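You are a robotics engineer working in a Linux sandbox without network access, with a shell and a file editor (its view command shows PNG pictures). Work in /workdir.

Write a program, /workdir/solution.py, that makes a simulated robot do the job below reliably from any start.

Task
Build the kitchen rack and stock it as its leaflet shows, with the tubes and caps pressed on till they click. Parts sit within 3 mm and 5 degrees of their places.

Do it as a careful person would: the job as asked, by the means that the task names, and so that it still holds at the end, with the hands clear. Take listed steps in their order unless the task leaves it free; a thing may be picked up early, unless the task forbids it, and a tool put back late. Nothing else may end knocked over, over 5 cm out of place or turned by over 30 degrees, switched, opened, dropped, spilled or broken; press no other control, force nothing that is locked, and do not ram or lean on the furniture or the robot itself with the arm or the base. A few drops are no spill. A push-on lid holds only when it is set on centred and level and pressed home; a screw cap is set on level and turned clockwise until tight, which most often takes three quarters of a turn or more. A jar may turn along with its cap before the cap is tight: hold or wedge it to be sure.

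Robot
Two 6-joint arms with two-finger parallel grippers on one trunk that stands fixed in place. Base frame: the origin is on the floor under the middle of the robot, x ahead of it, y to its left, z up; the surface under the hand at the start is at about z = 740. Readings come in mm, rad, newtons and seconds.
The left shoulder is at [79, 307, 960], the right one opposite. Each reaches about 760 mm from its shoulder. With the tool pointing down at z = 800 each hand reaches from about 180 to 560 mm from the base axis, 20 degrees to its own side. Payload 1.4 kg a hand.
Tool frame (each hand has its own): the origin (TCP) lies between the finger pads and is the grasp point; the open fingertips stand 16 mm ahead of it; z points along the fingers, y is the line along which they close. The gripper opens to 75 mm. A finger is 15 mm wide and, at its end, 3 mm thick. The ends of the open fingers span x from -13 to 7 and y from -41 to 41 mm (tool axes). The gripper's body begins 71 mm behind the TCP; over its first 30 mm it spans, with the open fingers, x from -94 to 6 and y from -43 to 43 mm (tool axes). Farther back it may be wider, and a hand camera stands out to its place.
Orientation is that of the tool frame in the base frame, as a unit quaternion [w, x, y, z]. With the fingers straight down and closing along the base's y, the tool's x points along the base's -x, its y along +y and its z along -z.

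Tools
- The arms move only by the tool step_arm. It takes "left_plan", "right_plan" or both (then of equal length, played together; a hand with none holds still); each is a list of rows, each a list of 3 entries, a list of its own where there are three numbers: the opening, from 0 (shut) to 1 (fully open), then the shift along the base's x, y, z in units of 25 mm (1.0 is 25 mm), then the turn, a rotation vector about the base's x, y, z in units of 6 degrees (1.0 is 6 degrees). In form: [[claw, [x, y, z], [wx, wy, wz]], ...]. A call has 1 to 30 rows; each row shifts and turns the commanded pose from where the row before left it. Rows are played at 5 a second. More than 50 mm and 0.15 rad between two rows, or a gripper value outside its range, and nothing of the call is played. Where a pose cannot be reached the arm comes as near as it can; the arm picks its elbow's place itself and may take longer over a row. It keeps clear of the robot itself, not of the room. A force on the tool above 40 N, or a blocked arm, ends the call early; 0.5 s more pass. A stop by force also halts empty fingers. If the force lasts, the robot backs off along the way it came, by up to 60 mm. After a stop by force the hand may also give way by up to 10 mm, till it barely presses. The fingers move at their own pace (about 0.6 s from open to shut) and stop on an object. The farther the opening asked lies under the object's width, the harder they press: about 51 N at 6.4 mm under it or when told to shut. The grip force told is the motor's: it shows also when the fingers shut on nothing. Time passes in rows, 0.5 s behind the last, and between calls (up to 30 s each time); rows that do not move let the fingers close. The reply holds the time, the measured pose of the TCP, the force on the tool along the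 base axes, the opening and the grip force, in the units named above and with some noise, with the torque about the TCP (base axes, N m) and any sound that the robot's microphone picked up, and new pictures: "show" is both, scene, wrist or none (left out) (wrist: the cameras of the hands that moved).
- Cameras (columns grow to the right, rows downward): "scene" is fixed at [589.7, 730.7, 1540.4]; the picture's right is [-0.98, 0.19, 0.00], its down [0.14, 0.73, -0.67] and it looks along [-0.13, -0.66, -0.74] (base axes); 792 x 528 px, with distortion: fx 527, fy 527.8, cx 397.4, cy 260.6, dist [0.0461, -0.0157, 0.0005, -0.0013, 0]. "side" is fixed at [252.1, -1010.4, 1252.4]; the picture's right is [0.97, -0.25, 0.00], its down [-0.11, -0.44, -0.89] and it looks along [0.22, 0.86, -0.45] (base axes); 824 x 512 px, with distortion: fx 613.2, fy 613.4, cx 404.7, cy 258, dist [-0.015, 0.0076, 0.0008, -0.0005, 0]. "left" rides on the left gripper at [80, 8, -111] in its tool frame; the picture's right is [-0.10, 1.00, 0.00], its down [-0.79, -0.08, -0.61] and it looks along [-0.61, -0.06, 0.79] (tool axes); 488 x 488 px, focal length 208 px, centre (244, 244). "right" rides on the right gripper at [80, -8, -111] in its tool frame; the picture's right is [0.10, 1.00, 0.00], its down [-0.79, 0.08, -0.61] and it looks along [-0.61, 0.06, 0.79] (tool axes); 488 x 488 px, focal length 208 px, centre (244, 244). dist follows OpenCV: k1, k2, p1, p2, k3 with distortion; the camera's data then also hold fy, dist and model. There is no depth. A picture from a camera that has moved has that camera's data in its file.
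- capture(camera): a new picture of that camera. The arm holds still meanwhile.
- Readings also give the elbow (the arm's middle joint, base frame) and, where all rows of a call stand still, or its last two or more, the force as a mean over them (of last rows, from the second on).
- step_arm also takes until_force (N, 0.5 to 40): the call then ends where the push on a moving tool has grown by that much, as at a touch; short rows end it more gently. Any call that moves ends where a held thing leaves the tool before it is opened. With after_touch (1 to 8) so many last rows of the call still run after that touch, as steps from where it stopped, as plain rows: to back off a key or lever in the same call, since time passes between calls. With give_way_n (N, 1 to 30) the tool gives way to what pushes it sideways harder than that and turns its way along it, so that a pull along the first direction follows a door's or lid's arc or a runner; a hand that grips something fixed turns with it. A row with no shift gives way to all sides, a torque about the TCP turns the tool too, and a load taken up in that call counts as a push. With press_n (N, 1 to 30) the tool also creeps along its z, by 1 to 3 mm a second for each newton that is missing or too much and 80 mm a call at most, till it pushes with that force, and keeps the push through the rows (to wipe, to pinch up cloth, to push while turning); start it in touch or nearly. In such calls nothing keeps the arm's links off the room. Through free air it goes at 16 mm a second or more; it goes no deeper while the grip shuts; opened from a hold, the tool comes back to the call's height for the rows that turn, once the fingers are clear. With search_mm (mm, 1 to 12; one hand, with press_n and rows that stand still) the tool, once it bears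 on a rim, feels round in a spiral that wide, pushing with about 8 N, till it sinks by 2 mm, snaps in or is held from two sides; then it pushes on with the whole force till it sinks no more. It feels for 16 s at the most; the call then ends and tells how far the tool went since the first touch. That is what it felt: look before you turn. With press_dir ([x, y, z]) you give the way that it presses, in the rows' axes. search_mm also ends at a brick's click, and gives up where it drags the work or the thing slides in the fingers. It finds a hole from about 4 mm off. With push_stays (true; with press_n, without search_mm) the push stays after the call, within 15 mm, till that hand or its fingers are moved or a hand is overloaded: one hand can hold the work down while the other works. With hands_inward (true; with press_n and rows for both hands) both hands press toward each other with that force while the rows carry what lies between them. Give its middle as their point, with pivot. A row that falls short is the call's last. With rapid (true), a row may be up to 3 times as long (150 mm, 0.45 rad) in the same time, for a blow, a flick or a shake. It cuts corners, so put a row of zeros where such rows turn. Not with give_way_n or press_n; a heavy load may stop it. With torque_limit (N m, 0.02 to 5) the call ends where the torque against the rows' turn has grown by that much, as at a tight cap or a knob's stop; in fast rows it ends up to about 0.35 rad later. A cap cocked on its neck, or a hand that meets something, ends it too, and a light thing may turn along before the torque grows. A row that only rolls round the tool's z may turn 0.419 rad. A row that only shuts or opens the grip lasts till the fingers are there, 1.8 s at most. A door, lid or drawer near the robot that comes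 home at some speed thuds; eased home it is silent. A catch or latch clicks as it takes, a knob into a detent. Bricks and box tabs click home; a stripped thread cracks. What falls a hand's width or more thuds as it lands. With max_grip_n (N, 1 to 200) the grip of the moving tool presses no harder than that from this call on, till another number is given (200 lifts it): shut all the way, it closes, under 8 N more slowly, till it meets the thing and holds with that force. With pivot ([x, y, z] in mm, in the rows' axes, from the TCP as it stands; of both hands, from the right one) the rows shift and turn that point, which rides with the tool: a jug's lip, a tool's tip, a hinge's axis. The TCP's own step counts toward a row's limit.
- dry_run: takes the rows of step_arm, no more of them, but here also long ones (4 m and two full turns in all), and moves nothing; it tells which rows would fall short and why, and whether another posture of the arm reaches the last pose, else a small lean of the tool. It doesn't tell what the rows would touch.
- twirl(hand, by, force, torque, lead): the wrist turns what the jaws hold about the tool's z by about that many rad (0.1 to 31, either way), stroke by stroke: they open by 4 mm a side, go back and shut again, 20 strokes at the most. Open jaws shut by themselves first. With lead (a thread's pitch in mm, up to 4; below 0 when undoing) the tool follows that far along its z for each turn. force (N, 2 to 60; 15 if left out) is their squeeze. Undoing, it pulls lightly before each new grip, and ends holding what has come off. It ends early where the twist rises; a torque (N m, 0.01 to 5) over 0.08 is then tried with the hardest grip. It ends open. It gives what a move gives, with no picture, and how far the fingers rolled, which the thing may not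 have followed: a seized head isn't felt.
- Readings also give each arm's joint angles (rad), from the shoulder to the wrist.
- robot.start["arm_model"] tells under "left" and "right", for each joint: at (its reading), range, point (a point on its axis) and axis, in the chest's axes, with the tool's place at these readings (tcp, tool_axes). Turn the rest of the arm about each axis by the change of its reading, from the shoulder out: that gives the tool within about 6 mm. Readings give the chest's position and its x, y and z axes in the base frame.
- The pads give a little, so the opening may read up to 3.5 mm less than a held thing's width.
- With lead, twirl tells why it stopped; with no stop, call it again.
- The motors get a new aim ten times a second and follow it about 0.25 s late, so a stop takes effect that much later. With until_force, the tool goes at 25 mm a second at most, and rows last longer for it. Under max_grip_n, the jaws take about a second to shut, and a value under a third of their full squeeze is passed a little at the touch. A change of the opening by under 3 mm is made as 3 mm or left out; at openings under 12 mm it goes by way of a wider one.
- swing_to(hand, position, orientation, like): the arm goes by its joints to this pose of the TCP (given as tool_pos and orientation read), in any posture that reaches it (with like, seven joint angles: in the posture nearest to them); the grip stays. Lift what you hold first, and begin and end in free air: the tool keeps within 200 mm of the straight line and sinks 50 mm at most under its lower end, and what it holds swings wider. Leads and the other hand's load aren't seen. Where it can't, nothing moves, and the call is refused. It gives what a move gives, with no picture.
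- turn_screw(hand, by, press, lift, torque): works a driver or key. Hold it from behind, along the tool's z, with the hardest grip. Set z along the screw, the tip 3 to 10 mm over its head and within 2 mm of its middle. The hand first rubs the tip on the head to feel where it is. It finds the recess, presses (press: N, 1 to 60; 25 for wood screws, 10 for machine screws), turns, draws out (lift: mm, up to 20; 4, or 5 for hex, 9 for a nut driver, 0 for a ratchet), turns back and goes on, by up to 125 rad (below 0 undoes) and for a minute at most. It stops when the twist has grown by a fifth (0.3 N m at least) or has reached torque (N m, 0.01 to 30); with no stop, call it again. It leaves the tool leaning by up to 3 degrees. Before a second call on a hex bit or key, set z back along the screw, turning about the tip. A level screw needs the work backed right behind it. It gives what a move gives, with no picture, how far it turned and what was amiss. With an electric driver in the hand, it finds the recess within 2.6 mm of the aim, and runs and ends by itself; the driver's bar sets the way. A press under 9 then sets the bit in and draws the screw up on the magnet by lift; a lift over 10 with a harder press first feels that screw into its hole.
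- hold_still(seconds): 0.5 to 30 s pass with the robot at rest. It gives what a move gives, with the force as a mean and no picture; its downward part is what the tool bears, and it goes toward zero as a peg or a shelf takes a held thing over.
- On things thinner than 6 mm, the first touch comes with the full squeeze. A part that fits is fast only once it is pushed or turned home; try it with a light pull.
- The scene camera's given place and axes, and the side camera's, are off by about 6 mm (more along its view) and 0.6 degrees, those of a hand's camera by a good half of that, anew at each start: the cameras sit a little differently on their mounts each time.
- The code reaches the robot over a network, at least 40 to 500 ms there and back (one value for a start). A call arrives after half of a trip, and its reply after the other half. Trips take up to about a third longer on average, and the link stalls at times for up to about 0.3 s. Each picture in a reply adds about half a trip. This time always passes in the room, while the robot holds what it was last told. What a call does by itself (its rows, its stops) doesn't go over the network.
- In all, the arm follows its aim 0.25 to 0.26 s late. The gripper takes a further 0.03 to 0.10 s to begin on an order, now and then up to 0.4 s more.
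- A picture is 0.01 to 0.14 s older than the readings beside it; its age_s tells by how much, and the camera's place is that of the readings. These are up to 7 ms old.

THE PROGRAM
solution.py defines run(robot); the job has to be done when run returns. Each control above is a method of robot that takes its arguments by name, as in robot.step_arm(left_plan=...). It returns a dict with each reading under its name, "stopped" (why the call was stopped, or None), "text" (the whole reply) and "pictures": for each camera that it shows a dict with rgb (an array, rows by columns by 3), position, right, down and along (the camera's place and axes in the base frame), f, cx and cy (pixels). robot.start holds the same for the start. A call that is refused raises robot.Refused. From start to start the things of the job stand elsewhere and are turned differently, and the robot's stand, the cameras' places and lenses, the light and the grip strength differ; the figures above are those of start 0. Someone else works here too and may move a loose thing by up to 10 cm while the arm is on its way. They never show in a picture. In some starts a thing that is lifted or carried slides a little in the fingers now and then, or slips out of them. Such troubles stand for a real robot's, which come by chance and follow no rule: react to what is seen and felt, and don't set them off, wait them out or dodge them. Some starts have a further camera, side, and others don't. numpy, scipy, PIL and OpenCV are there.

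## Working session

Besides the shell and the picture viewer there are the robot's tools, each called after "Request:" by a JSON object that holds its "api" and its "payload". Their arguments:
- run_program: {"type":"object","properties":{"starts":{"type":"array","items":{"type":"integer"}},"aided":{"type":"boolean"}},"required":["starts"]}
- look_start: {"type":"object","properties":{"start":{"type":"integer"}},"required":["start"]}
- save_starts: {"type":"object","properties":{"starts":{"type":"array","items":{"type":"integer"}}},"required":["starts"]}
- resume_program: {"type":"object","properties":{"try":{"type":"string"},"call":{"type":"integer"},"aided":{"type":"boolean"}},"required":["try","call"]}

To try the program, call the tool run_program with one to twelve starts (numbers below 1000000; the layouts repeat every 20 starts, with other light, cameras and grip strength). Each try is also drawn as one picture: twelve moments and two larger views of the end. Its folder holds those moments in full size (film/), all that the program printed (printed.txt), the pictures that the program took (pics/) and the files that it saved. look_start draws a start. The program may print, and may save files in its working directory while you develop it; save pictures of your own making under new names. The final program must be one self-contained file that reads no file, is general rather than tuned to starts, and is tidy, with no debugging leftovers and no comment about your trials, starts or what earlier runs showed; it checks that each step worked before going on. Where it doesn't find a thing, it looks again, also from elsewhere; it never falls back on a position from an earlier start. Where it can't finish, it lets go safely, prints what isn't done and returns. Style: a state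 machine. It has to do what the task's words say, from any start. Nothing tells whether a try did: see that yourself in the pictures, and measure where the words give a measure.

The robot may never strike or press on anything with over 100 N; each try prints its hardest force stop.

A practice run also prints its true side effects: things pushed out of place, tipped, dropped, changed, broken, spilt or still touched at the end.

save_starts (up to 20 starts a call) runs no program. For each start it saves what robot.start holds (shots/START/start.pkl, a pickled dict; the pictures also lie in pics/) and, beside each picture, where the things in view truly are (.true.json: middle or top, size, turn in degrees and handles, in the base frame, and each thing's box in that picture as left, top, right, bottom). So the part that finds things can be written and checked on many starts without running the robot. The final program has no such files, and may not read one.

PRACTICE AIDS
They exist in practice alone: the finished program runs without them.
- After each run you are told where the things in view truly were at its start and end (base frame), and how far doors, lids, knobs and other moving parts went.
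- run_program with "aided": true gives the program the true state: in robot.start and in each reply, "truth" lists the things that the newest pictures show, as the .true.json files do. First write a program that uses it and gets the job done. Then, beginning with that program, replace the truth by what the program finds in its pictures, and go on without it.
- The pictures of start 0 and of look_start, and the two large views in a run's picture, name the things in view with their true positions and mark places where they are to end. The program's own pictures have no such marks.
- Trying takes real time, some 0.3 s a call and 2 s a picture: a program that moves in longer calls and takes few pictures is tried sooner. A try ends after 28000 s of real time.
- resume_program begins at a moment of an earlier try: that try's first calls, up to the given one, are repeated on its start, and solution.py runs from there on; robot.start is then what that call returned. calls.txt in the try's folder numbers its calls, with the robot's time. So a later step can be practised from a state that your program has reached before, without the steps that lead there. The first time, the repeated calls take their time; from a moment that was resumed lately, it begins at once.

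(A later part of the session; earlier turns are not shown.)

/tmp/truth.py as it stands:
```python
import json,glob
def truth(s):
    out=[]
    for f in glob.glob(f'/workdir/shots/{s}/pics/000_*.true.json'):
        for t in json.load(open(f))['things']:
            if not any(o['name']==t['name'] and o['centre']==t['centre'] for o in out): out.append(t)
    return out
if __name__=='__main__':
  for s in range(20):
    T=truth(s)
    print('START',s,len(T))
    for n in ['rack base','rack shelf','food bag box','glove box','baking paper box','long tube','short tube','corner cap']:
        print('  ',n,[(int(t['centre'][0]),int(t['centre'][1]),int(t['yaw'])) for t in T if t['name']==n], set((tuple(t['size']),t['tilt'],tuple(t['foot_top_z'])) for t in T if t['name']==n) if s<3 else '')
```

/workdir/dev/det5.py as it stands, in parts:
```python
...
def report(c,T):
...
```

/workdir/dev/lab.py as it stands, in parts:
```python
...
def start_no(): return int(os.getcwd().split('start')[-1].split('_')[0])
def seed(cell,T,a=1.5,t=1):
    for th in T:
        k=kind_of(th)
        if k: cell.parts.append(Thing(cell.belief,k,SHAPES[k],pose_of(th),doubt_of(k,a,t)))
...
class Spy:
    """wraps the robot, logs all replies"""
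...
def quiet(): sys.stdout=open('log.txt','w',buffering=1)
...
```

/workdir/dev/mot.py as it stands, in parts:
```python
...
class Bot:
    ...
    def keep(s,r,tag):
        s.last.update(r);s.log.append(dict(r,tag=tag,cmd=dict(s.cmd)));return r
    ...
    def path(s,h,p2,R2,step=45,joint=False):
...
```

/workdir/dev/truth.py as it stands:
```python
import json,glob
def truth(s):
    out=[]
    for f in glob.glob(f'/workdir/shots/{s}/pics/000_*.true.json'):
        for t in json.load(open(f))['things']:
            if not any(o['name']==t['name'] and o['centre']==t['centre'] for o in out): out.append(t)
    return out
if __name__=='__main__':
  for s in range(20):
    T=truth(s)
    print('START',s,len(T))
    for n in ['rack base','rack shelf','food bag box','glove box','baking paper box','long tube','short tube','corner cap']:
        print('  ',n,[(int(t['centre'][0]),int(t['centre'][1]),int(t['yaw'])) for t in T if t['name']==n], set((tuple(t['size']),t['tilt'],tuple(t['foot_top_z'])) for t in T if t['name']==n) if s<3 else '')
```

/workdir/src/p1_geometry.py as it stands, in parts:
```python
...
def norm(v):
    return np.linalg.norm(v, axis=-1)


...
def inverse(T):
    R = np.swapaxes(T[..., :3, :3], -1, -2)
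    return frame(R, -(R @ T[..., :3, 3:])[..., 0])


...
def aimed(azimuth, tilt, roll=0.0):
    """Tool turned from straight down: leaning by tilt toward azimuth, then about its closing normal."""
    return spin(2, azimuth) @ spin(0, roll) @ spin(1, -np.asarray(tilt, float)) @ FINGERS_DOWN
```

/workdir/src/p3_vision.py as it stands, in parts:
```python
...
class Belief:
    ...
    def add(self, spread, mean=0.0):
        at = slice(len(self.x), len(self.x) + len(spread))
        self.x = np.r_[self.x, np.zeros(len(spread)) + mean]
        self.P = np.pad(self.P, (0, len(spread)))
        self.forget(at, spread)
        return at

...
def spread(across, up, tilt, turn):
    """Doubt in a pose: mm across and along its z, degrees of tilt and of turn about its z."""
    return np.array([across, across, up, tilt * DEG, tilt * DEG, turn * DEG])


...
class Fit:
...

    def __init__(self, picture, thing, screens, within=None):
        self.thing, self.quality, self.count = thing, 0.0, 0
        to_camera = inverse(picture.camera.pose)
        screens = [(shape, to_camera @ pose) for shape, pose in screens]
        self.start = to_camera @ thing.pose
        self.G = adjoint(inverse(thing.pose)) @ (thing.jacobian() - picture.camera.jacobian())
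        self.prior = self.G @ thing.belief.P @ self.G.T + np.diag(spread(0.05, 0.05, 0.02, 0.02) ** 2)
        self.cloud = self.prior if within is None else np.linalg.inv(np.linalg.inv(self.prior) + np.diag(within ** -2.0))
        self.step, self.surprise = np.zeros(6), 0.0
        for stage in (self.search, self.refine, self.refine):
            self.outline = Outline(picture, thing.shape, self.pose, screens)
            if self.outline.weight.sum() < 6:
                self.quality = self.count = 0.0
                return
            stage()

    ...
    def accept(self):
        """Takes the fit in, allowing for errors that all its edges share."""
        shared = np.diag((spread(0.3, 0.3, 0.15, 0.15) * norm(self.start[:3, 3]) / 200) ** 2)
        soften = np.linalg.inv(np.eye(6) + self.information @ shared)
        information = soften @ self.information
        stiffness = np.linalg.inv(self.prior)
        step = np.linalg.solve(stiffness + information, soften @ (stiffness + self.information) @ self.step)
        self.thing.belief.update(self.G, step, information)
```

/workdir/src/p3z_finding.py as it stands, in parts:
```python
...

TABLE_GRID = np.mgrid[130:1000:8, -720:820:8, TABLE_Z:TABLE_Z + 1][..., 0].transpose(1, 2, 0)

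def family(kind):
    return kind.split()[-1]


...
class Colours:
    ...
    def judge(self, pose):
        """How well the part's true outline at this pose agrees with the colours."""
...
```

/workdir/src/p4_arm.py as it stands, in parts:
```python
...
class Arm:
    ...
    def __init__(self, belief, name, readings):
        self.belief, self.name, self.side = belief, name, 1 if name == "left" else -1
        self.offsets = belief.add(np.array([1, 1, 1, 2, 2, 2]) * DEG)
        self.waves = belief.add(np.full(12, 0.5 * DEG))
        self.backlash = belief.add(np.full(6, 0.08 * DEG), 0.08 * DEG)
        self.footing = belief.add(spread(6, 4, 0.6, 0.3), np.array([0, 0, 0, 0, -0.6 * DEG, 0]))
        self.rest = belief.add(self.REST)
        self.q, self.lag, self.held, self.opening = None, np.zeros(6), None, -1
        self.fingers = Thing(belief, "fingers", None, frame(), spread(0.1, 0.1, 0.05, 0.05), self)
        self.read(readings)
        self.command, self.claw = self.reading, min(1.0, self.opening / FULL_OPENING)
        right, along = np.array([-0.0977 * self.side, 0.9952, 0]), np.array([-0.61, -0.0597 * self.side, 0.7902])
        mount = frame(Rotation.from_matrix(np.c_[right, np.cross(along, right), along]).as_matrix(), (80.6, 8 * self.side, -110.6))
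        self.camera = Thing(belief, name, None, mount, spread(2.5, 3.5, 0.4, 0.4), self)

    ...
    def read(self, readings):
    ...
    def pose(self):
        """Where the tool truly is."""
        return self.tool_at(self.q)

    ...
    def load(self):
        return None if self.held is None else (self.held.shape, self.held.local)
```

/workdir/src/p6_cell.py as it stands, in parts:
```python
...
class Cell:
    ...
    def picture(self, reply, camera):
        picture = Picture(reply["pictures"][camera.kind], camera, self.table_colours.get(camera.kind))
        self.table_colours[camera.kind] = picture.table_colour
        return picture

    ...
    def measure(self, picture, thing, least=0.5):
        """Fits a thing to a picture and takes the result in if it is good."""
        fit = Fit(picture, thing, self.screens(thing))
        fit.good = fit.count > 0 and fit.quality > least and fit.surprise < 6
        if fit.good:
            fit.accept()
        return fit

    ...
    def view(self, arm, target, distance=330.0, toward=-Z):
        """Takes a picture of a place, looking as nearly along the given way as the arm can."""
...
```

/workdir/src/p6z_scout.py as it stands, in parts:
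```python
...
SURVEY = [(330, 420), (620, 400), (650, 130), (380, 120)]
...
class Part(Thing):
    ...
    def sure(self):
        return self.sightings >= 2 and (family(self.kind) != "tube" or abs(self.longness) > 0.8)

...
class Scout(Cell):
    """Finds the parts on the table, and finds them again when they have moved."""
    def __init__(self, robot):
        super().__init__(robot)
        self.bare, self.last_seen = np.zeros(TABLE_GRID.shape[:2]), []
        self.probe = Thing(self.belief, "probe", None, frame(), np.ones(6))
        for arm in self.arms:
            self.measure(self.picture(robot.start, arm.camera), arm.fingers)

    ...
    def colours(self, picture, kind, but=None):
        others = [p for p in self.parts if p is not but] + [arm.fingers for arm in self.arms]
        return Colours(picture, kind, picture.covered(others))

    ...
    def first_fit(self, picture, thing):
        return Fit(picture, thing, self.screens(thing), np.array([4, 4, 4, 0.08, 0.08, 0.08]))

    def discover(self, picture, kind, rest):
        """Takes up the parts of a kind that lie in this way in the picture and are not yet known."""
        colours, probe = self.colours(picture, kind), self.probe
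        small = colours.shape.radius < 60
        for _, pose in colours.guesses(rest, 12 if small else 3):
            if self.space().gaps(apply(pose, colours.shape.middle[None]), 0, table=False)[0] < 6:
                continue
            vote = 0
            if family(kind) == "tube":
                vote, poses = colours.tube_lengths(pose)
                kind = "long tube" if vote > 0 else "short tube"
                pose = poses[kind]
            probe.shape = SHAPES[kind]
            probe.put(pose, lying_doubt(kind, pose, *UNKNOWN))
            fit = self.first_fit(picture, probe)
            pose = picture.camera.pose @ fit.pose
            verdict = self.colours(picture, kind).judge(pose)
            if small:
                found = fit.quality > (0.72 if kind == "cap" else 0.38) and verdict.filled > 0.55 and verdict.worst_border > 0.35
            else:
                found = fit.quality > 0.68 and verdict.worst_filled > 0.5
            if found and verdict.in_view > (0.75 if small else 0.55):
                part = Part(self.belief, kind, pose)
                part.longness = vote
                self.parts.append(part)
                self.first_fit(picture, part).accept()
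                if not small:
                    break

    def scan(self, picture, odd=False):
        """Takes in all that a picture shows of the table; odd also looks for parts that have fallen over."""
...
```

```bash
cd /workdir/dev; cat > det8.py <<'E'
from det5 import *
s=int(sys.argv[1])
k=pickle.load(open(f'/workdir/runs/018_start{s}/log.pkl','rb'))
class Rb: start=k[0]
c=Scout(Rb);T=truth(s%20);seed(c,T,.3,.3)
for i in range(2,10):
    for a in c.arms: a.read(k[i])
    p=c.picture(k[i],c.arms[i>=6].camera);print('\nPIC',i,end=' ')
    big=sorted(c.parts,key=lambda t:-t.shape.radius)[:6]
    for t in big:
        f=c.measure(p,t)
        if f.count: print(f'{f.thing.kind[:5]} q{f.quality:.2f} n{f.count:.0f} s{f.surprise:.1f} {f.step[:3].round()}{np.degrees(f.step[3:]).round(1)}',end=' | ')
E
python det8.py 43 | sed 's/  */ /g'; echo; grep -A3 -i "start" ../runs/018_start43/printed.txt | head; python - <<'E'
from truth import truth
print([(t['name'],t['centre'],t['yaw']) for t in truth(3) if 'box' in t['name'] or 'rack' in t['name']])
E
ls ../runs/018_start43 ../runs/018_start43/pics | head -30
```

```text
PIC 2 base q0.82 n108 s1.3 [ 4. -21. 20.][-1.3 1.1 1.4] | beige q0.87 n92 s3.1 [-4. -4. 5.][0.1 0.5 0.3] | blue q0.78 n103 s3.2 [-2. -1. 0.][ 0.2 -0.2 0. ] | yello q0.86 n20 s3.5 [ 2. -2. 4.][ 0.3 -0.4 -0.4] | 
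PIC 3 base q0.88 n165 s0.9 [ 0. 2. -2.][-0.2 -0.2 -0.5] | beige q0.91 n97 s2.1 [-1. 1. -1.][ 0.1 -0.1 0.1] | orang q0.84 n15 s3.0 [ 0. -1. 4.][-0.2 -0.3 0.1] | blue q0.90 n43 s1.5 [-1. -1. 0.][-0. 0. 0.1] | yello q0.88 n58 s2.4 [1. 0. 1.][ 0.2 -0.1 0.3] | 
PIC 4 base q0.85 n80 s1.1 [0. 2. 0.][-0. -0. -0.1] | orang q0.75 n146 s2.8 [2. 1. 2.][ 0. -0.4 0.1] | yello q0.89 n70 s1.7 [-0. 1. 0.][0. 0. 0.2] | pink q0.79 n51 s1.4 [-1. 0. 1.][-0.1 -0. -0.2] | 
PIC 5 base q0.91 n93 s1.2 [-0. -0. -2.][ 0.4 -0. 0.1] | orang q0.80 n108 s2.7 [ 2. -1. 0.][-0.1 -0. 0.1] | blue q0.88 n12 s2.6 [-1. -1. 1.][-0. 0. 0.1] | yello q0.80 n7 s1.9 [0. 0. 1.][ 0.2 -0. -0.1] | pink q0.86 n90 s2.4 [-2. -0. 1.][-0. 0. -0.4] | 
PIC 6 base q0.83 n71 s1.2 [ -1. -18. 11.][-0.1 -1.1 -1.5] | orang q0.74 n149 s2.1 [ 2. 1. -2.][-0.2 0.5 0.5] | yello q0.89 n65 s2.9 [1. 1. 2.][ 0.6 -0.3 0. ] | pink q0.98 n27 s3.2 [ 0. -2. 4.][-0.2 0.3 0. ] | 
PIC 7 base q0.77 n88 s2.1 [ 4. -1. -1.][-0.4 0. -0.4] | orang q0.80 n106 s4.7 [ 3. -4. 1.][-0.3 -0.2 -0.3] | yello q0.87 n89 s4.5 [-1. 1. 4.][0.7 0.2 0.3] | pink q0.94 n33 s6.0 [-0. -4. 1.][-0.2 -0.2 0.1] | 
PIC 8 base q0.83 n141 s1.1 [ 0. -1. 2.][-0.3 -0.1 -0.1] | beige q0.84 n154 s1.7 [-1. -0. 1.][ 0.3 -0.1 0.1] | orang q0.83 n46 s4.2 [ 2. -1. 4.][-0.1 -0.3 -0. ] | blue q0.78 n102 s2.1 [ 0. -1. 0.][-0.2 -0. 0.3] | yello q0.88 n60 s1.5 [1. 0. 0.][ 0.1 -0. 0.1] | 
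PIC 9 base q0.91 n106 s1.8 [ 2. 3. -3.][ 0.7 -0.2 0. ] | beige q0.68 n41 s2.0 [-1. 0. 2.][ 0.1 0.3 -0.1] | orang q0.87 n12 s1.4 [-0. -1. -1.][-0.1 0.1 0. ] | blue q0.77 n97 s2.0 [-1. 0. -1.][ 0.2 -0.1 -0.1] | yello q0.68 n65 s3.1 [ 2. -1. 2.][ 0.2 -0.1 -0.1] | pink q0.75 n39 s3.4 [-1. -1. 4.][-0.3 0.2 -0.1] | 
[('rack base', [614.0, 82.0, 757.0], 87.0), ('rack shelf', [702.0, 365.0, 762.0], -95.0), ('rack shelf', [563.0, -223.0, 762.0], -84.0), ('food bag box', [563.0, 321.0, 765.0], -90.0), ('glove box', [365.0, -400.0, 758.0], -8.0), ('baking paper box', [760.0, -30.0, 760.0], -89.0)]
../runs/018_start43:
calls.txt
film
film.png
log.pkl
log.txt
pics
printed.txt
solution.py

../runs/018_start43/pics:
000_left.json
000_left.png
000_right.json
000_right.png
000_scene.json
000_scene.png
000_side.json
000_side.png
002_scene.json
002_scene.png
005_left.json
005_left.png
007_left.json
007_left.png
010_left.json
010_left.png
012_left.json
012_left.png
016_right.json
```

```bash
cd /workdir; python - <<'E'
p='src/p3_vision.py';s=open(p).read()
s=s.replace('''        self.cloud = self.prior if within is None else np.linalg.inv(np.linalg.inv(self.prior) + np.diag(within ** -2.0))
''','''        self.sight = np.r_[inverse(self.start)[:3, 3], 0, 0, 0]
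        self.pixel = norm(self.sight) / picture.focal
        self.cloud = self.prior
        if roughly_there:
            near = np.diag(spread(4, 4, 4.5, 4.5) ** 2) + np.outer(self.sight, self.sight) * 0.03 ** 2
            self.cloud = np.linalg.inv(np.linalg.inv(self.prior) + np.linalg.inv(near))
''').replace("screens, within=None)","screens, roughly_there=False)")
s=s.replace('''        shared = np.diag((spread(0.3, 0.3, 0.15, 0.15) * norm(self.start[:3, 3]) / 200) ** 2)
''','''        shared = np.diag((spread(0.3, 0.3, 0.15, 0.15) * self.pixel) ** 2)
        shared += np.outer(self.sight, self.sight) * (0.002 + 0.4 * self.pixel / self.thing.shape.radius) ** 2
''')
open(p,'w').write(s)
p='src/p6z_scout.py';s=open(p).read()
s=s.replace("np.array([4, 4, 4, 0.08, 0.08, 0.08]))","roughly_there=True)")
s=s.replace('''            pose = picture.camera.pose @ fit.pose
            verdict = self.colours(picture, kind).judge(pose)
''','''            verdict = self.colours(picture, kind).judge(picture.camera.pose @ fit.pose)
''')
open(p,'w').write(s)
p='src/p4_arm.py';s=open(p).read()
s=s.replace("belief.add(np.array([1, 1, 1, 2, 2, 2]) * DEG)","belief.add(np.array([1, 1, 1, 2, 2, 2]) * DEG, np.array([0, 0.4, 0, 0, 0, 0]) * DEG)")
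open(p,'w').write(s)
E
cd dev; export OMP_NUM_THREADS=1 OPENBLAS_NUM_THREADS=1; (python det5.py 22 43 66 & python det5.py 88 113 139; wait)
```

```text
22 9 off [4. 4.] 0.7; short tube d10 n2 l-1.5; short tube d8 n3 l-1.5; MISS long tube [319. 429.]; med 3.4; extra cap [ 330. -292.] n3 l0.0; extra short tube [ 383. -146.] n2 l-1.2; extra long tube [ 153. -321.] n1 l0.5; extra long tube [ 141. -222.] n2 l1.5
43 11 off [ 1. -4.] -0.2; MISS cap [328. 313.]; MISS cap [464. 219.]; long tube d6 n1 l0.3; short tube d3 n2 l-0.0; MISS cap [492. 277.]; med 3.1; extra cap [ 411. -187.] n3 l0.0; extra short tube [ 771. -284.] n3 l-1.5
66 13 off [ 2. -0.] -0.5; MISS base [554. 109.]; orange shelf d6 n3 l0.0; blue box d3 n1 l0.0; MISS cap [410. 267.]; MISS long tube [566. 601.]; long tube d9 n1 l0.2; med 3.0; extra cap [510. -65.] n3 l0.0; extra short tube [ 629. -191.] n3 l-1.5
88 10 off [ 4. -2.] -0.1; orange shelf d6 n2 l0.0; MISS cap [450. 378.]; long tube->short tube d9 n1 l-0.0; cap d3 n1 l0.0; med 2.8; extra cap [ 486. -357.] n3 l0.0; extra short tube [ 279. -374.] n2 l-1.5
113 12 off [  2. -13.] -1.3; beige shelf d3 n1 l0.0; long tube d7 n2 l1.4; MISS long tube [271. 315.]; long tube d4 n3 l0.7; med 3.3; extra short tube [295.  64.] n3 l-1.0
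139 13 off [ -7. -20.] -2.3; beige shelf d4 n1 l0.0; MISS blue box [533. 443.]; MISS cap [444. 306.]; MISS long tube [293. 509.]; short tube d9 n3 l-1.5; cap d6 n1 l0.0; long tube d6 n2 l1.5; med 3.8; extra cap [391.  29.] n3 l0.0; extra long tube [ 121. -189.] n2 l1.4
```

```bash
cd /workdir; sed -i 's/np.mgrid\[130:1000:8/np.mgrid[184:1000:8/' src/p3z_finding.py
cat >> src/p6z_scout.py <<'E'

    def inspect(self, target, distance, lean, odd=False):
        """Scans a picture of a place, taken from a side that is chosen by chance."""
        toward = aimed(self.rng.uniform(0, 2 * np.pi), lean * DEG)[:3, 2]
        for arm in sorted(self.arms, key=lambda arm: -arm.side * (target[1] + self.rng.normal() * 50)):
            picture = self.view(arm, target, distance, toward)
            if picture:
                return self.scan(picture, odd)

    def survey(self):
        """Looks over the table, and again from elsewhere, until every part is known for sure."""
        places = [np.array([x, y * arm.side, TABLE_Z]) for arm in self.arms for x, y in SURVEY]
        for place in places if not self.bare.any() else ():
            picture = self.view(self.arms[int(place[1] < 0)], place)
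            if picture:
                self.scan(picture)
        asked = collections.Counter()
        for attempt in range(30):
            lacking = [family(kind) for kind in self.lacking()]
            if not lacking:
                break
            unsure = [p for p in self.loose if not p.sure and family(p.kind) in lacking and asked[p] < 3]
            if unsure:
                asked[unsure[0]] += 1
                self.inspect(unsure[0].middle, 250, 25)
            elif self.last_seen and asked[None] < 3:
                asked[None] += 1
                self.inspect(self.last_seen[-1] * (1, 1, 0) + Z * TABLE_Z, 330, 20, odd=True)
            else:
                asked["table"] += 1
                self.inspect(places[asked["table"] % len(places)] + self.rng.normal(size=3) * (40, 60, 0), 300, 20, odd=True)
        self.last_seen.clear()
        for part in self.loose:
            if not part.sure and part.kind not in self.lacking():
                self.parts.remove(part)
E
sed -i 's/        self.bare, self.last_seen = np.zeros(TABLE_GRID.shape\[:2\]), \[\]/        self.bare, self.last_seen, self.rng = np.zeros(TABLE_GRID.shape[:2]), [], np.random.default_rng(0)/' src/p6z_scout.py
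cat > solution.py <<'E'
import sys
sys.path.insert(0,'/workdir/dev')
from det5 import *
def run(robot):
    quiet();robot=Spy(robot);c=Scout(robot);keep=[robot.start];scan=c.scan;T=truth(start_no()%20)
    def s2(p,odd=False):
        keep.append((p.camera.kind,robot.last));scan(p,odd);print(len(keep)-1,robot.last['t'],p.camera.kind,p.camera.place.round(),p.camera.pose[:3,2],c.lacking())
    c.scan=s2
    try: c.survey()
    finally: pickle.dump(keep,open('log.pkl','wb'))
    print('RESULT',len(keep)-1,robot.last['t'],c.lacking(),report(c,T))
E
```

```text
(no output)
```

Request:
{"api": "run_program", "payload": {"starts": [4,5,8,10,11,15,16,17]}}

```text
start 4: the program ran to its end; ended at 212 s after 83 calls; force stops 1, the hardest at 42 N; side effects: none; picture: runs/019_start4/film.png
truly, at the start (base frame, mm): rack base middle [551.0, -40.0, 757.0], turned -90.0 degrees; rack shelf middle [666.0, 254.0, 762.0], turned -92.0 degrees; rack shelf middle [649.0, -392.0, 762.0], turned -82.0 degrees; food bag box middle [504.0, 200.0, 765.0], turned -93.0 degrees; glove box middle [378.0, -494.0, 758.0], turned 50.0 degrees; baking paper box middle [686.0, -150.0, 760.0], turned -92.0 degrees; long tube middle [406.0, 94.0, 751.0], turned -34.0 degrees; short tube middle [424.0, -115.0, 751.0], turned -3.0 degrees; corner cap middle [429.0, 198.0, 750.0], turned 6.0 degrees; long tube middle [497.0, 379.0, 751.0], turned -158.0 degrees; short tube middle [390.0, -19.0, 751.0], turned 83.0 degrees; corner cap middle [325.0, -134.0, 750.0], turned 114.0 degrees; long tube middle [320.0, 273.0, 751.0], turned 159.0 degrees; short tube middle [524.0, -284.0, 751.0], turned 0.0 degrees; corner cap middle [411.0, -298.0, 750.0], turned -142.0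 degrees; long tube middle [362.0, 141.0, 751.0], turned -12.0 degrees
truly, at the end (base frame, mm): rack base middle [551.0, -40.0, 757.0], turned -90.0 degrees; rack shelf middle [666.0, 254.0, 762.0], turned -92.0 degrees; rack shelf middle [649.0, -392.0, 762.0], turned -82.0 degrees; food bag box middle [504.0, 200.0, 765.0], turned -93.0 degrees; glove box middle [378.0, -494.0, 758.0], turned 50.0 degrees; baking paper box middle [686.0, -150.0, 760.0], turned -92.0 degrees; long tube middle [406.0, 94.0, 751.0], turned -34.0 degrees; short tube middle [424.0, -115.0, 751.0], turned -3.0 degrees; corner cap middle [429.0, 198.0, 750.0], turned 6.0 degrees; long tube middle [497.0, 379.0, 751.0], turned -158.0 degrees; short tube middle [386.0, -4.0, 751.0], turned 84.0 degrees; corner cap middle [325.0, -134.0, 750.0], turned 114.0 degrees; long tube middle [320.0, 273.0, 751.0], turned 159.0 degrees; short tube middle [524.0, -284.0, 751.0], turned 0.0 degrees; corner cap middle [411.0, -298.0, 750.0], turned -142.0 degrees; long tube middle [362.0, 141.0, 751.0], turned -12.0 degrees

start 5: the program ran to its end; ended at 168 s after 59 calls; force stops 0; side effects: none; picture: runs/019_start5/film.png
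truly, at the start (base frame, mm): rack base middle [542.0, 154.0, 757.0], turned -84.0 degrees; rack shelf middle [619.0, 462.0, 762.0], turned -73.0 degrees; rack shelf middle [745.0, -270.0, 762.0], turned -89.0 degrees; food bag box middle [361.0, 519.0, 765.0], turned -73.0 degrees; glove box middle [516.0, -83.0, 758.0], turned -99.0 degrees; baking paper box middle [701.0, 143.0, 760.0], turned -89.0 degrees; long tube middle [332.0, 13.0, 751.0], turned 65.0 degrees; short tube middle [356.0, -60.0, 751.0], turned -61.0 degrees; corner cap middle [692.0, -17.0, 750.0], turned 124.0 degrees; long tube middle [410.0, 362.0, 751.0], turned -103.0 degrees; short tube middle [432.0, -43.0, 751.0], turned -37.0 degrees; corner cap middle [286.0, 336.0, 750.0], turned -170.0 degrees; long tube middle [280.0, 190.0, 751.0], turned -67.0 degrees; short tube middle [377.0, -156.0, 751.0], turned 134.0 degrees; corner cap middle [383.0, 116.0, 750.0], turned 142.0 degrees; long tube middle [388.0, 222.0, 751.0], turned -31.0 degrees
truly, at the end (base frame, mm): rack base middle [542.0, 154.0, 757.0], turned -84.0 degrees; rack shelf middle [619.0, 462.0, 762.0], turned -73.0 degrees; rack shelf middle [745.0, -270.0, 762.0], turned -89.0 degrees; food bag box middle [361.0, 519.0, 765.0], turned -73.0 degrees; glove box middle [516.0, -83.0, 758.0], turned -99.0 degrees; baking paper box middle [701.0, 143.0, 760.0], turned -89.0 degrees; long tube middle [332.0, 13.0, 751.0], turned 65.0 degrees; short tube middle [356.0, -60.0, 751.0], turned -61.0 degrees; corner cap middle [692.0, -17.0, 750.0], turned 124.0 degrees; long tube middle [410.0, 362.0, 751.0], turned -103.0 degrees; short tube middle [432.0, -43.0, 751.0], turned -37.0 degrees; corner cap middle [286.0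, 336.0, 750.0], turned -170.0 degrees; long tube middle [280.0, 190.0, 751.0], turned -67.0 degrees; short tube middle [377.0, -156.0, 751.0], turned 134.0 degrees; corner cap middle [383.0, 116.0, 750.0], turned 142.0 degrees; long tube middle [388.0, 222.0, 751.0], turned -31.0 degrees

start 8: the program ran to its end; ended at 239 s after 98 calls; force stops 0; side effects: none; picture: runs/019_start8/film.png
truly, at the start (base frame, mm): rack base middle [522.0, 2.0, 757.0], turned -88.0 degrees; rack shelf middle [767.0, 319.0, 762.0], turned 0.0 degrees; rack shelf middle [682.0, -367.0, 762.0], turned 91.0 degrees; food bag box middle [460.0, 177.0, 765.0], turned 176.0 degrees; glove box middle [490.0, -200.0, 758.0], turned -24.0 degrees; baking paper box middle [668.0, 132.0, 760.0], turned 75.0 degrees; long tube middle [619.0, 382.0, 751.0], turned 138.0 degrees; short tube middle [304.0, 136.0, 751.0], turned -109.0 degrees; corner cap middle [445.0, 380.0, 750.0], turned 59.0 degrees; long tube middle [491.0, 314.0, 751.0], turned -120.0 degrees; short tube middle [366.0, -97.0, 751.0], turned -76.0 degrees; corner cap middle [359.0, 61.0, 750.0], turned 94.0 degrees; long tube middle [516.0, 466.0, 751.0], turned 30.0 degrees; short tube middle [412.0, -304.0, 751.0], turned -58.0 degrees; corner cap middle [563.0, 243.0, 750.0], turned 119.0 degrees; long tube middle [278.0, 225.0, 751.0], turned 121.0 degrees
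truly, at the end (base frame, mm): rack base middle [522.0, 2.0, 757.0], turned -88.0 degrees; rack shelf middle [767.0, 319.0, 762.0], turned 0.0 degrees; rack shelf middle [682.0, -367.0, 762.0], turned 91.0 degrees; food bag box middle [460.0, 177.0, 765.0], turned 176.0 degrees; glove box middle [490.0, -200.0, 758.0], turned -24.0 degrees; baking paper box middle [668.0, 132.0, 760.0], turned 75.0 degrees; long tube middle [619.0, 382.0, 751.0], turned 138.0 degrees; short tube middle [304.0, 136.0, 751.0], turned -109.0 degrees; corner cap middle [445.0, 380.0, 750.0], turned 59.0 degrees; long tube middle [491.0, 314.0, 751.0], turned -120.0 degrees; short tube middle [366.0, -97.0, 751.0], turned -76.0 degrees; corner cap middle [359.0, 61.0, 750.0], turned 94.0 degrees; long tube middle [516.0, 466.0, 751.0], turned 30.0 degrees; short tube middle [412.0, -304.0, 751.0], turned -58.0 degrees; corner cap middle [563.0, 243.0, 750.0], turned 119.0 degrees; long tube middle [278.0, 225.0, 751.0], turned 121.0 degrees

start 10: the program ran to its end; ended at 242 s after 105 calls; force stops 1, the hardest at 56 N; side effects: none; picture: runs/019_start10/film.png
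truly, at the start (base frame, mm): rack base middle [534.0, 130.0, 757.0], turned -89.0 degrees; rack shelf middle [660.0, 418.0, 762.0], turned -92.0 degrees; rack shelf middle [745.0, -266.0, 762.0], turned 82.0 degrees; food bag box middle [510.0, 507.0, 765.0], turned -72.0 degrees; glove box middle [261.0, -85.0, 758.0], turned -71.0 degrees; baking paper box middle [691.0, 110.0, 760.0], turned -77.0 degrees; long tube middle [406.0, 180.0, 751.0], turned 15.0 degrees; short tube middle [590.0, -61.0, 751.0], turned -145.0 degrees; corner cap middle [360.0, 65.0, 750.0], turned -151.0 degrees; long tube middle [378.0, 388.0, 751.0], turned 126.0 degrees; short tube middle [480.0, -299.0, 751.0], turned 83.0 degrees; corner cap middle [334.0, 197.0, 750.0], turned 101.0 degrees; long tube middle [380.0, 532.0, 751.0], turned 61.0 degrees; short tube middle [446.0, -36.0, 751.0], turned -109.0 degrees; corner cap middle [672.0, 248.0, 750.0], turned 111.0 degrees; long tube middle [479.0, 320.0, 751.0], turned -31.0 degrees
truly, at the end (base frame, mm): rack base middle [534.0, 130.0, 757.0], turned -89.0 degrees; rack shelf middle [660.0, 418.0, 762.0], turned -92.0 degrees; rack shelf middle [537.0, -223.0, 762.0], turned 130.0 degrees; food bag box middle [510.0, 507.0, 765.0], turned -72.0 degrees; glove box middle [261.0, -85.0, 758.0], turned -71.0 degrees; baking paper box middle [691.0, 110.0, 760.0], turned -77.0 degrees; long tube middle [406.0, 180.0, 751.0], turned 15.0 degrees; short tube middle [601.0, -51.0, 751.0], turned 42.0 degrees; corner cap middle [360.0, 65.0, 750.0], turned -151.0 degrees; long tube middle [378.0, 388.0, 751.0], turned 126.0 degrees; short tube middle [447.0, -395.0, 751.0], turned -102.0 degrees; corner cap middle [334.0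, 197.0, 750.0], turned 101.0 degrees; long tube middle [380.0, 532.0, 751.0], turned 61.0 degrees; short tube middle [446.0, -36.0, 751.0], turned -109.0 degrees; corner cap middle [672.0, 248.0, 750.0], turned 111.0 degrees; long tube middle [479.0, 320.0, 751.0], turned -31.0 degrees

start 11: the program ran to its end; ended at 86 s after 30 calls; force stops 0; side effects: none; picture: runs/019_start11/film.png
truly, at the start (base frame, mm): rack base middle [551.0, 110.0, 757.0], turned -90.0 degrees; rack shelf middle [734.0, 478.0, 762.0], turned -160.0 degrees; rack shelf middle [767.0, -222.0, 762.0], turned -172.0 degrees; food bag box middle [480.0, 400.0, 765.0], turned 157.0 degrees; glove box middle [595.0, -183.0, 758.0], turned -90.0 degrees; baking paper box middle [684.0, 74.0, 760.0], turned -89.0 degrees; long tube middle [401.0, 234.0, 751.0], turned 117.0 degrees; short tube middle [493.0, -213.0, 751.0], turned -57.0 degrees; corner cap middle [509.0, -70.0, 750.0], turned -20.0 degrees; long tube middle [299.0, 61.0, 751.0], turned 123.0 degrees; short tube middle [419.0, 81.0, 751.0], turned -116.0 degrees; corner cap middle [526.0, 262.0, 750.0], turned 68.0 degrees; long tube middle [568.0, 543.0, 751.0], turned 2.0 degrees; short tube middle [330.0, -117.0, 751.0], turned 172.0 degrees; corner cap middle [402.0, 12.0, 750.0], turned 146.0 degrees; long tube middle [338.0, 565.0, 751.0], turned 7.0 degrees
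truly, at the end (base frame, mm): rack base middle [551.0, 110.0, 757.0], turned -90.0 degrees; rack shelf middle [734.0, 478.0, 762.0], turned -160.0 degrees; rack shelf middle [767.0, -222.0, 762.0], turned -172.0 degrees; food bag box middle [480.0, 400.0, 765.0], turned 157.0 degrees; glove box middle [595.0, -183.0, 758.0], turned -90.0 degrees; baking paper box middle [684.0, 74.0, 760.0], turned -89.0 degrees; long tube middle [401.0, 234.0, 751.0], turned 117.0 degrees; short tube middle [493.0, -213.0, 751.0], turned -57.0 degrees; corner cap middle [509.0, -70.0, 750.0], turned -20.0 degrees; long tube middle [299.0, 61.0, 751.0], turned 123.0 degrees; short tube middle [419.0, 81.0, 751.0], turned -116.0 degrees; corner cap middle [526.0, 262.0, 750.0], turned 68.0 degrees; long tube middle [568.0, 543.0, 751.0], turned 2.0 degrees; short tube middle [330.0, -117.0, 751.0], turned 172.0 degrees; corner cap middle [402.0, 12.0, 750.0], turned 146.0 degrees; long tube middle [338.0, 565.0, 751.0], turned 7.0 degrees

start 15: the program ran to its end; ended at 293 s after 92 calls; force stops 3, the hardest at 48 N; side effects: none; picture: runs/019_start15/film.png
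truly, at the start (base frame, mm): rack base middle [551.0, -40.0, 757.0], turned -90.0 degrees; rack shelf middle [686.0, 338.0, 762.0], turned -70.0 degrees; rack shelf middle [788.0, -370.0, 762.0], turned 8.0 degrees; food bag box middle [435.0, 382.0, 765.0], turned 48.0 degrees; glove box middle [523.0, -231.0, 758.0], turned 15.0 degrees; baking paper box middle [691.0, -95.0, 760.0], turned -92.0 degrees; long tube middle [484.0, 190.0, 751.0], turned 150.0 degrees; short tube middle [261.0, -142.0, 751.0], turned -51.0 degrees; corner cap middle [558.0, 115.0, 750.0], turned -165.0 degrees; long tube middle [237.0, 97.0, 751.0], turned 21.0 degrees; short tube middle [404.0, -119.0, 751.0], turned 15.0 degrees; corner cap middle [281.0, -55.0, 750.0], turned 106.0 degrees; long tube middle [335.0, 31.0, 751.0], turned 167.0 degrees; short tube middle [399.0, -350.0, 751.0], turned 104.0 degrees; corner cap middle [453.0, 115.0, 750.0], turned -143.0 degrees; long tube middle [402.0, 122.0, 751.0], turned 5.0 degrees
truly, at the end (base frame, mm): rack base middle [549.0, 42.0, 757.0], turned -90.0 degrees; rack shelf middle [686.0, 338.0, 762.0], turned -70.0 degrees; rack shelf middle [788.0, -370.0, 762.0], turned 8.0 degrees; food bag box middle [435.0, 382.0, 765.0], turned 48.0 degrees; glove box middle [618.0, -100.0, 758.0], turned 1.0 degrees; baking paper box middle [739.0, -66.0, 760.0], turned -90.0 degrees; long tube middle [481.0, 192.0, 751.0], turned 150.0 degrees; short tube middle [261.0, -142.0, 751.0], turned -51.0 degrees; corner cap middle [551.0, 169.0, 750.0], turned 147.0 degrees; long tube middle [237.0, 97.0, 751.0], turned 21.0 degrees; short tube middle [407.0, -79.0, 751.0], turned -10.0 degrees; corner cap middle [281.0, -55.0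, 750.0], turned 106.0 degrees; long tube middle [335.0, 31.0, 751.0], turned 167.0 degrees; short tube middle [399.0, -350.0, 751.0], turned 104.0 degrees; corner cap middle [453.0, 115.0, 750.0], turned -143.0 degrees; long tube middle [402.0, 122.0, 751.0], turned 5.0 degrees

start 16: the program ran to its end; ended at 266 s after 119 calls; force stops 0; side effects: none; picture: runs/019_start16/film.png
truly, at the start (base frame, mm): rack base middle [546.0, 22.0, 757.0], turned -87.0 degrees; rack shelf middle [685.0, 382.0, 762.0], turned -116.0 degrees; rack shelf middle [738.0, -385.0, 762.0], turned -4.0 degrees; food bag box middle [507.0, 313.0, 765.0], turned -80.0 degrees; glove box middle [498.0, -411.0, 758.0], turned -180.0 degrees; baking paper box middle [684.0, -7.0, 760.0], turned -85.0 degrees; long tube middle [302.0, 114.0, 751.0], turned 126.0 degrees; short tube middle [259.0, -170.0, 751.0], turned 9.0 degrees; corner cap middle [425.0, 338.0, 750.0], turned -91.0 degrees; long tube middle [334.0, 404.0, 751.0], turned -63.0 degrees; short tube middle [330.0, 7.0, 751.0], turned 138.0 degrees; corner cap middle [403.0, 113.0, 750.0], turned 152.0 degrees; long tube middle [693.0, 186.0, 751.0], turned -17.0 degrees; short tube middle [402.0, -196.0, 751.0], turned -158.0 degrees; corner cap middle [391.0, -79.0, 750.0], turned -171.0 degrees; long tube middle [297.0, 185.0, 751.0], turned 85.0 degrees
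truly, at the end (base frame, mm): rack base middle [533.0, 25.0, 757.0], turned -83.0 degrees; rack shelf middle [685.0, 382.0, 762.0], turned -116.0 degrees; rack shelf middle [738.0, -385.0, 762.0], turned -4.0 degrees; food bag box middle [507.0, 313.0, 765.0], turned -80.0 degrees; glove box middle [498.0, -411.0, 758.0], turned -180.0 degrees; baking paper box middle [684.0, -7.0, 760.0], turned -85.0 degrees; long tube middle [302.0, 114.0, 751.0], turned 126.0 degrees; short tube middle [259.0, -170.0, 751.0], turned 9.0 degrees; corner cap middle [425.0, 338.0, 750.0], turned -91.0 degrees; long tube middle [334.0, 404.0, 751.0], turned -63.0 degrees; short tube middle [330.0, 7.0, 751.0], turned 138.0 degrees; corner cap middle [403.0, 113.0, 750.0], turned 152.0 degrees; long tube middle [693.0, 186.0, 751.0], turned -17.0 degrees; short tube middle [402.0, -196.0, 751.0], turned -158.0 degrees; corner cap middle [391.0, -79.0, 750.0], turned -171.0 degrees; long tube middle [297.0, 185.0, 751.0], turned 85.0 degrees

start 17: the program ran to its end; ended at 131 s after 39 calls; force stops 0; side effects: none; picture: runs/019_start17/film.png
truly, at the start (base frame, mm): rack base middle [571.0, 113.0, 757.0], turned -89.0 degrees; rack shelf middle [695.0, 497.0, 762.0], turned 6.0 degrees; rack shelf middle [715.0, -203.0, 762.0], turned -113.0 degrees; food bag box middle [493.0, 370.0, 765.0], turned -95.0 degrees; glove box middle [534.0, -247.0, 758.0], turned 90.0 degrees; baking paper box middle [700.0, 109.0, 760.0], turned -88.0 degrees; long tube middle [420.0, 216.0, 751.0], turned -60.0 degrees; short tube middle [293.0, -284.0, 751.0], turned -93.0 degrees; corner cap middle [277.0, 287.0, 750.0], turned 120.0 degrees; long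 tube middle [282.0, 387.0, 751.0], turned -157.0 degrees; short tube middle [372.0, -96.0, 751.0], turned 101.0 degrees; corner cap middle [596.0, 328.0, 750.0], turned 134.0 degrees; long tube middle [504.0, 539.0, 751.0], turned -81.0 degrees; short tube middle [369.0, -229.0, 751.0], turned -139.0 degrees; corner cap middle [362.0, 238.0, 750.0], turned -98.0 degrees; long tube middle [329.0, 461.0, 751.0], turned 72.0 degrees
truly, at the end (base frame, mm): rack base middle [571.0, 113.0, 757.0], turned -89.0 degrees; rack shelf middle [695.0, 497.0, 762.0], turned 6.0 degrees; rack shelf middle [715.0, -203.0, 762.0], turned -113.0 degrees; food bag box middle [493.0, 370.0, 765.0], turned -95.0 degrees; glove box middle [534.0, -247.0, 758.0], turned 90.0 degrees; baking paper box middle [700.0, 109.0, 760.0], turned -88.0 degrees; long tube middle [420.0, 216.0, 751.0], turned -60.0 degrees; short tube middle [293.0, -284.0, 751.0], turned -93.0 degrees; corner cap middle [277.0, 287.0, 750.0], turned 120.0 degrees; long tube middle [282.0, 387.0, 751.0], turned -157.0 degrees; short tube middle [372.0, -96.0, 751.0], turned 101.0 degrees; corner cap middle [596.0, 328.0, 750.0], turned 134.0 degrees; long tube middle [504.0, 539.0, 751.0], turned -81.0 degrees; short tube middle [369.0, -229.0, 751.0], turned -139.0 degrees; corner cap middle [362.0, 238.0, 750.0], turned -98.0 degrees; long tube middle [329.0, 461.0, 751.0], turned 72.0 degrees
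```

```bash
cd /workdir/runs; for s in 4 5 8 10 11 15 16 17; do grep RESULT 019_start$s/log.txt; done; cut -c1-150 019_start10/log.txt | head -24; grep -n -i "stop" 019_start*/calls.txt | head
```

```text
RESULT 30 212.2 [] off [ 1. -4.] 0.3; short tube d19 n3 l-1.5; med 3.7; extra short tube [ 488. -363.] n3 l-1.5; extra cap [ 447. -232.] n3 l0.0
RESULT 24 168.1 [] off [2. 3.] 1.5; med 4.1; extra cap [313.  93.] n3 l0.0; extra short tube [ 523. -291.] n2 l-1.1
RESULT 38 238.9 ['orange shelf'] off [1. 1.] 0.3; orange shelf d5 n1 l0.0; med 3.1; extra cap [ 484. -352.] n3 l0.0; extra short tube [ 276. -370.] n3 l-1.5
RESULT 36 241.5 [] off [-11.   9.] 1.8; short tube d13 n2 l-1.5; MISS short tube [ 478. -290.]; long tube d6 n2 l1.5; med 3.3; extra cap [273. 249.] n3 l0.0; extra short tube [ 405. -331.] n3 l-1.5; extra short tube [ 443. -392.] n2 l-1.5
RESULT 11 85.8 [] off [ -1. -10.] -1.2; med 2.3; extra cap [363. -55.] n2 l0.0; extra short tube [ 361. -361.] n2 l-1.5
RESULT 38 292.4 ['orange shelf', 'pink box', 'yellow box', 'short tube'] off [ 7. 28.] 1.5; base d19 n3 l0.0; beige shelf d10 n3 l0.0; MISS orange shelf [ 805. -334.]; blue box d10 n2 l0.0; MISS pink box [ 537. -202.]; MISS yellow box [701. -62.]; long tube d12 n3 l1.5; short tube d25 n3 l-1.5; cap d8 n3 l0.0; long tube d13 n3 l1.5; MISS short tube [415. -93.]; cap d15 n3 l0.0; long tube d14 n3 l1.5; MISS short tube [ 416. -324.]; cap d13 n3 l0.0; long tube d13 n2 l1.5; med 13.1; extra short tube [ 429. -368.] n3 l-0.5; extra cap [380. -38.] n3 l0.0; extra short tube [422. -65.] n2 l-0.9
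RESULT 38 266.4 ['orange shelf', 'cap'] off [-0. -7.] -0.4; MISS orange shelf [ 735. -394.]; MISS cap [427. 331.]; med 2.5; extra cap [384. 160.] n1 l0.0; extra short tube [ 397. -331.] n3 l-1.5
RESULT 16 130.7 [] off [ 0. -2.] 0.1; short tube d6 n3 l-1.5; med 3.9; extra cap [392. 298.] n3 l0.0; extra short tube [450. -50.] n2 l-1.5
1 7.4 left [ 324.  419. 1080.] [ 0.01 -0.15 -0.99] ['base', 'orange shelf', 'pink box', 'blue box', 'yellow box', 'beige shelf', 'cap', 'long tube', '
2 13.2 left [ 582.  340. 1058.] [ 0.   -0.01 -1.  ] ['base', 'orange shelf', 'pink box', 'yellow box', 'beige shelf', 'cap', 'long tube', 'short tube'
3 18.1 left [ 576.  252. 1036.] [ 0.07 -0.51 -0.86] ['base', 'orange shelf', 'yellow box', 'beige shelf', 'cap', 'long tube', 'short tube']
4 23.8 left [ 385.  120. 1065.] [-0.1  -0.2  -0.97] ['orange shelf', 'beige shelf', 'cap', 'long tube', 'short tube']
5 36.0 right [ 331. -399. 1068.] [-0.04 -0.27 -0.96] ['orange shelf', 'beige shelf', 'cap', 'long tube', 'short tube']
6 40.2 right [ 576. -347. 1053.] [ 0.09 -0.3  -0.95] ['orange shelf', 'beige shelf', 'cap', 'long tube', 'short tube']
7 45.0 right [ 546. -158. 1023.] [ 0.4  -0.   -0.91] ['orange shelf', 'beige shelf', 'cap', 'long tube', 'short tube']
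8 50.0 right [ 402.  -98. 1058.] [ 0.15 -0.16 -0.98] ['orange shelf', 'beige shelf', 'cap', 'long tube', 'short tube']
9 59.1 left [ 589.  411. 1005.] [ 0.07  0.3  -0.95] ['orange shelf', 'cap', 'long tube', 'short tube']
10 67.4 left [286. 190. 978.] [ 0.56  0.11 -0.82] ['orange shelf', 'long tube', 'short tube']
11 76.7 right [ 623. -118.  900.] [ 0.65 -0.55 -0.53] ['long tube', 'short tube']
12 79.6 right [642. -99. 890.] [ 0.66 -0.54 -0.52] ['long tube', 'short tube']
13 82.6 right [646. -98. 888.] [ 0.67 -0.54 -0.51] ['long tube', 'short tube']
14 86.8 right [ 636. -104.  892.] [ 0.67 -0.52 -0.53] ['long tube', 'short tube']
15 94.5 left [452. 223. 981.] [ 0.01  0.6  -0.8 ] ['short tube']
16 101.9 right [641. -78. 895.] [ 0.68 -0.48 -0.56] ['short tube']
17 106.5 right [633. -81. 892.] [ 0.7  -0.46 -0.54] ['short tube']
18 113.3 right [ 522. -170.  940.] [ 0.68 -0.2  -0.7 ] ['short tube']
19 121.6 left [ 545.  448. 1037.] [ 0.01  0.   -1.  ] ['short tube']
20 129.2 left [ 556.  123. 1028.] [ 0.2   0.2  -0.96] ['short tube']
21 137.4 left [ 379.  195. 1031.] [ 0.36 -0.   -0.93] ['short tube']
22 144.4 right [607. -85. 886.] [ 0.65 -0.26 -0.72] ['short tube']
23 149.4 right [616. -85. 914.] [ 0.73 -0.23 -0.64] ['short tube']
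24 153.4 right [611. -87. 888.] [ 0.67 -0.25 -0.7 ] ['short tube']
```

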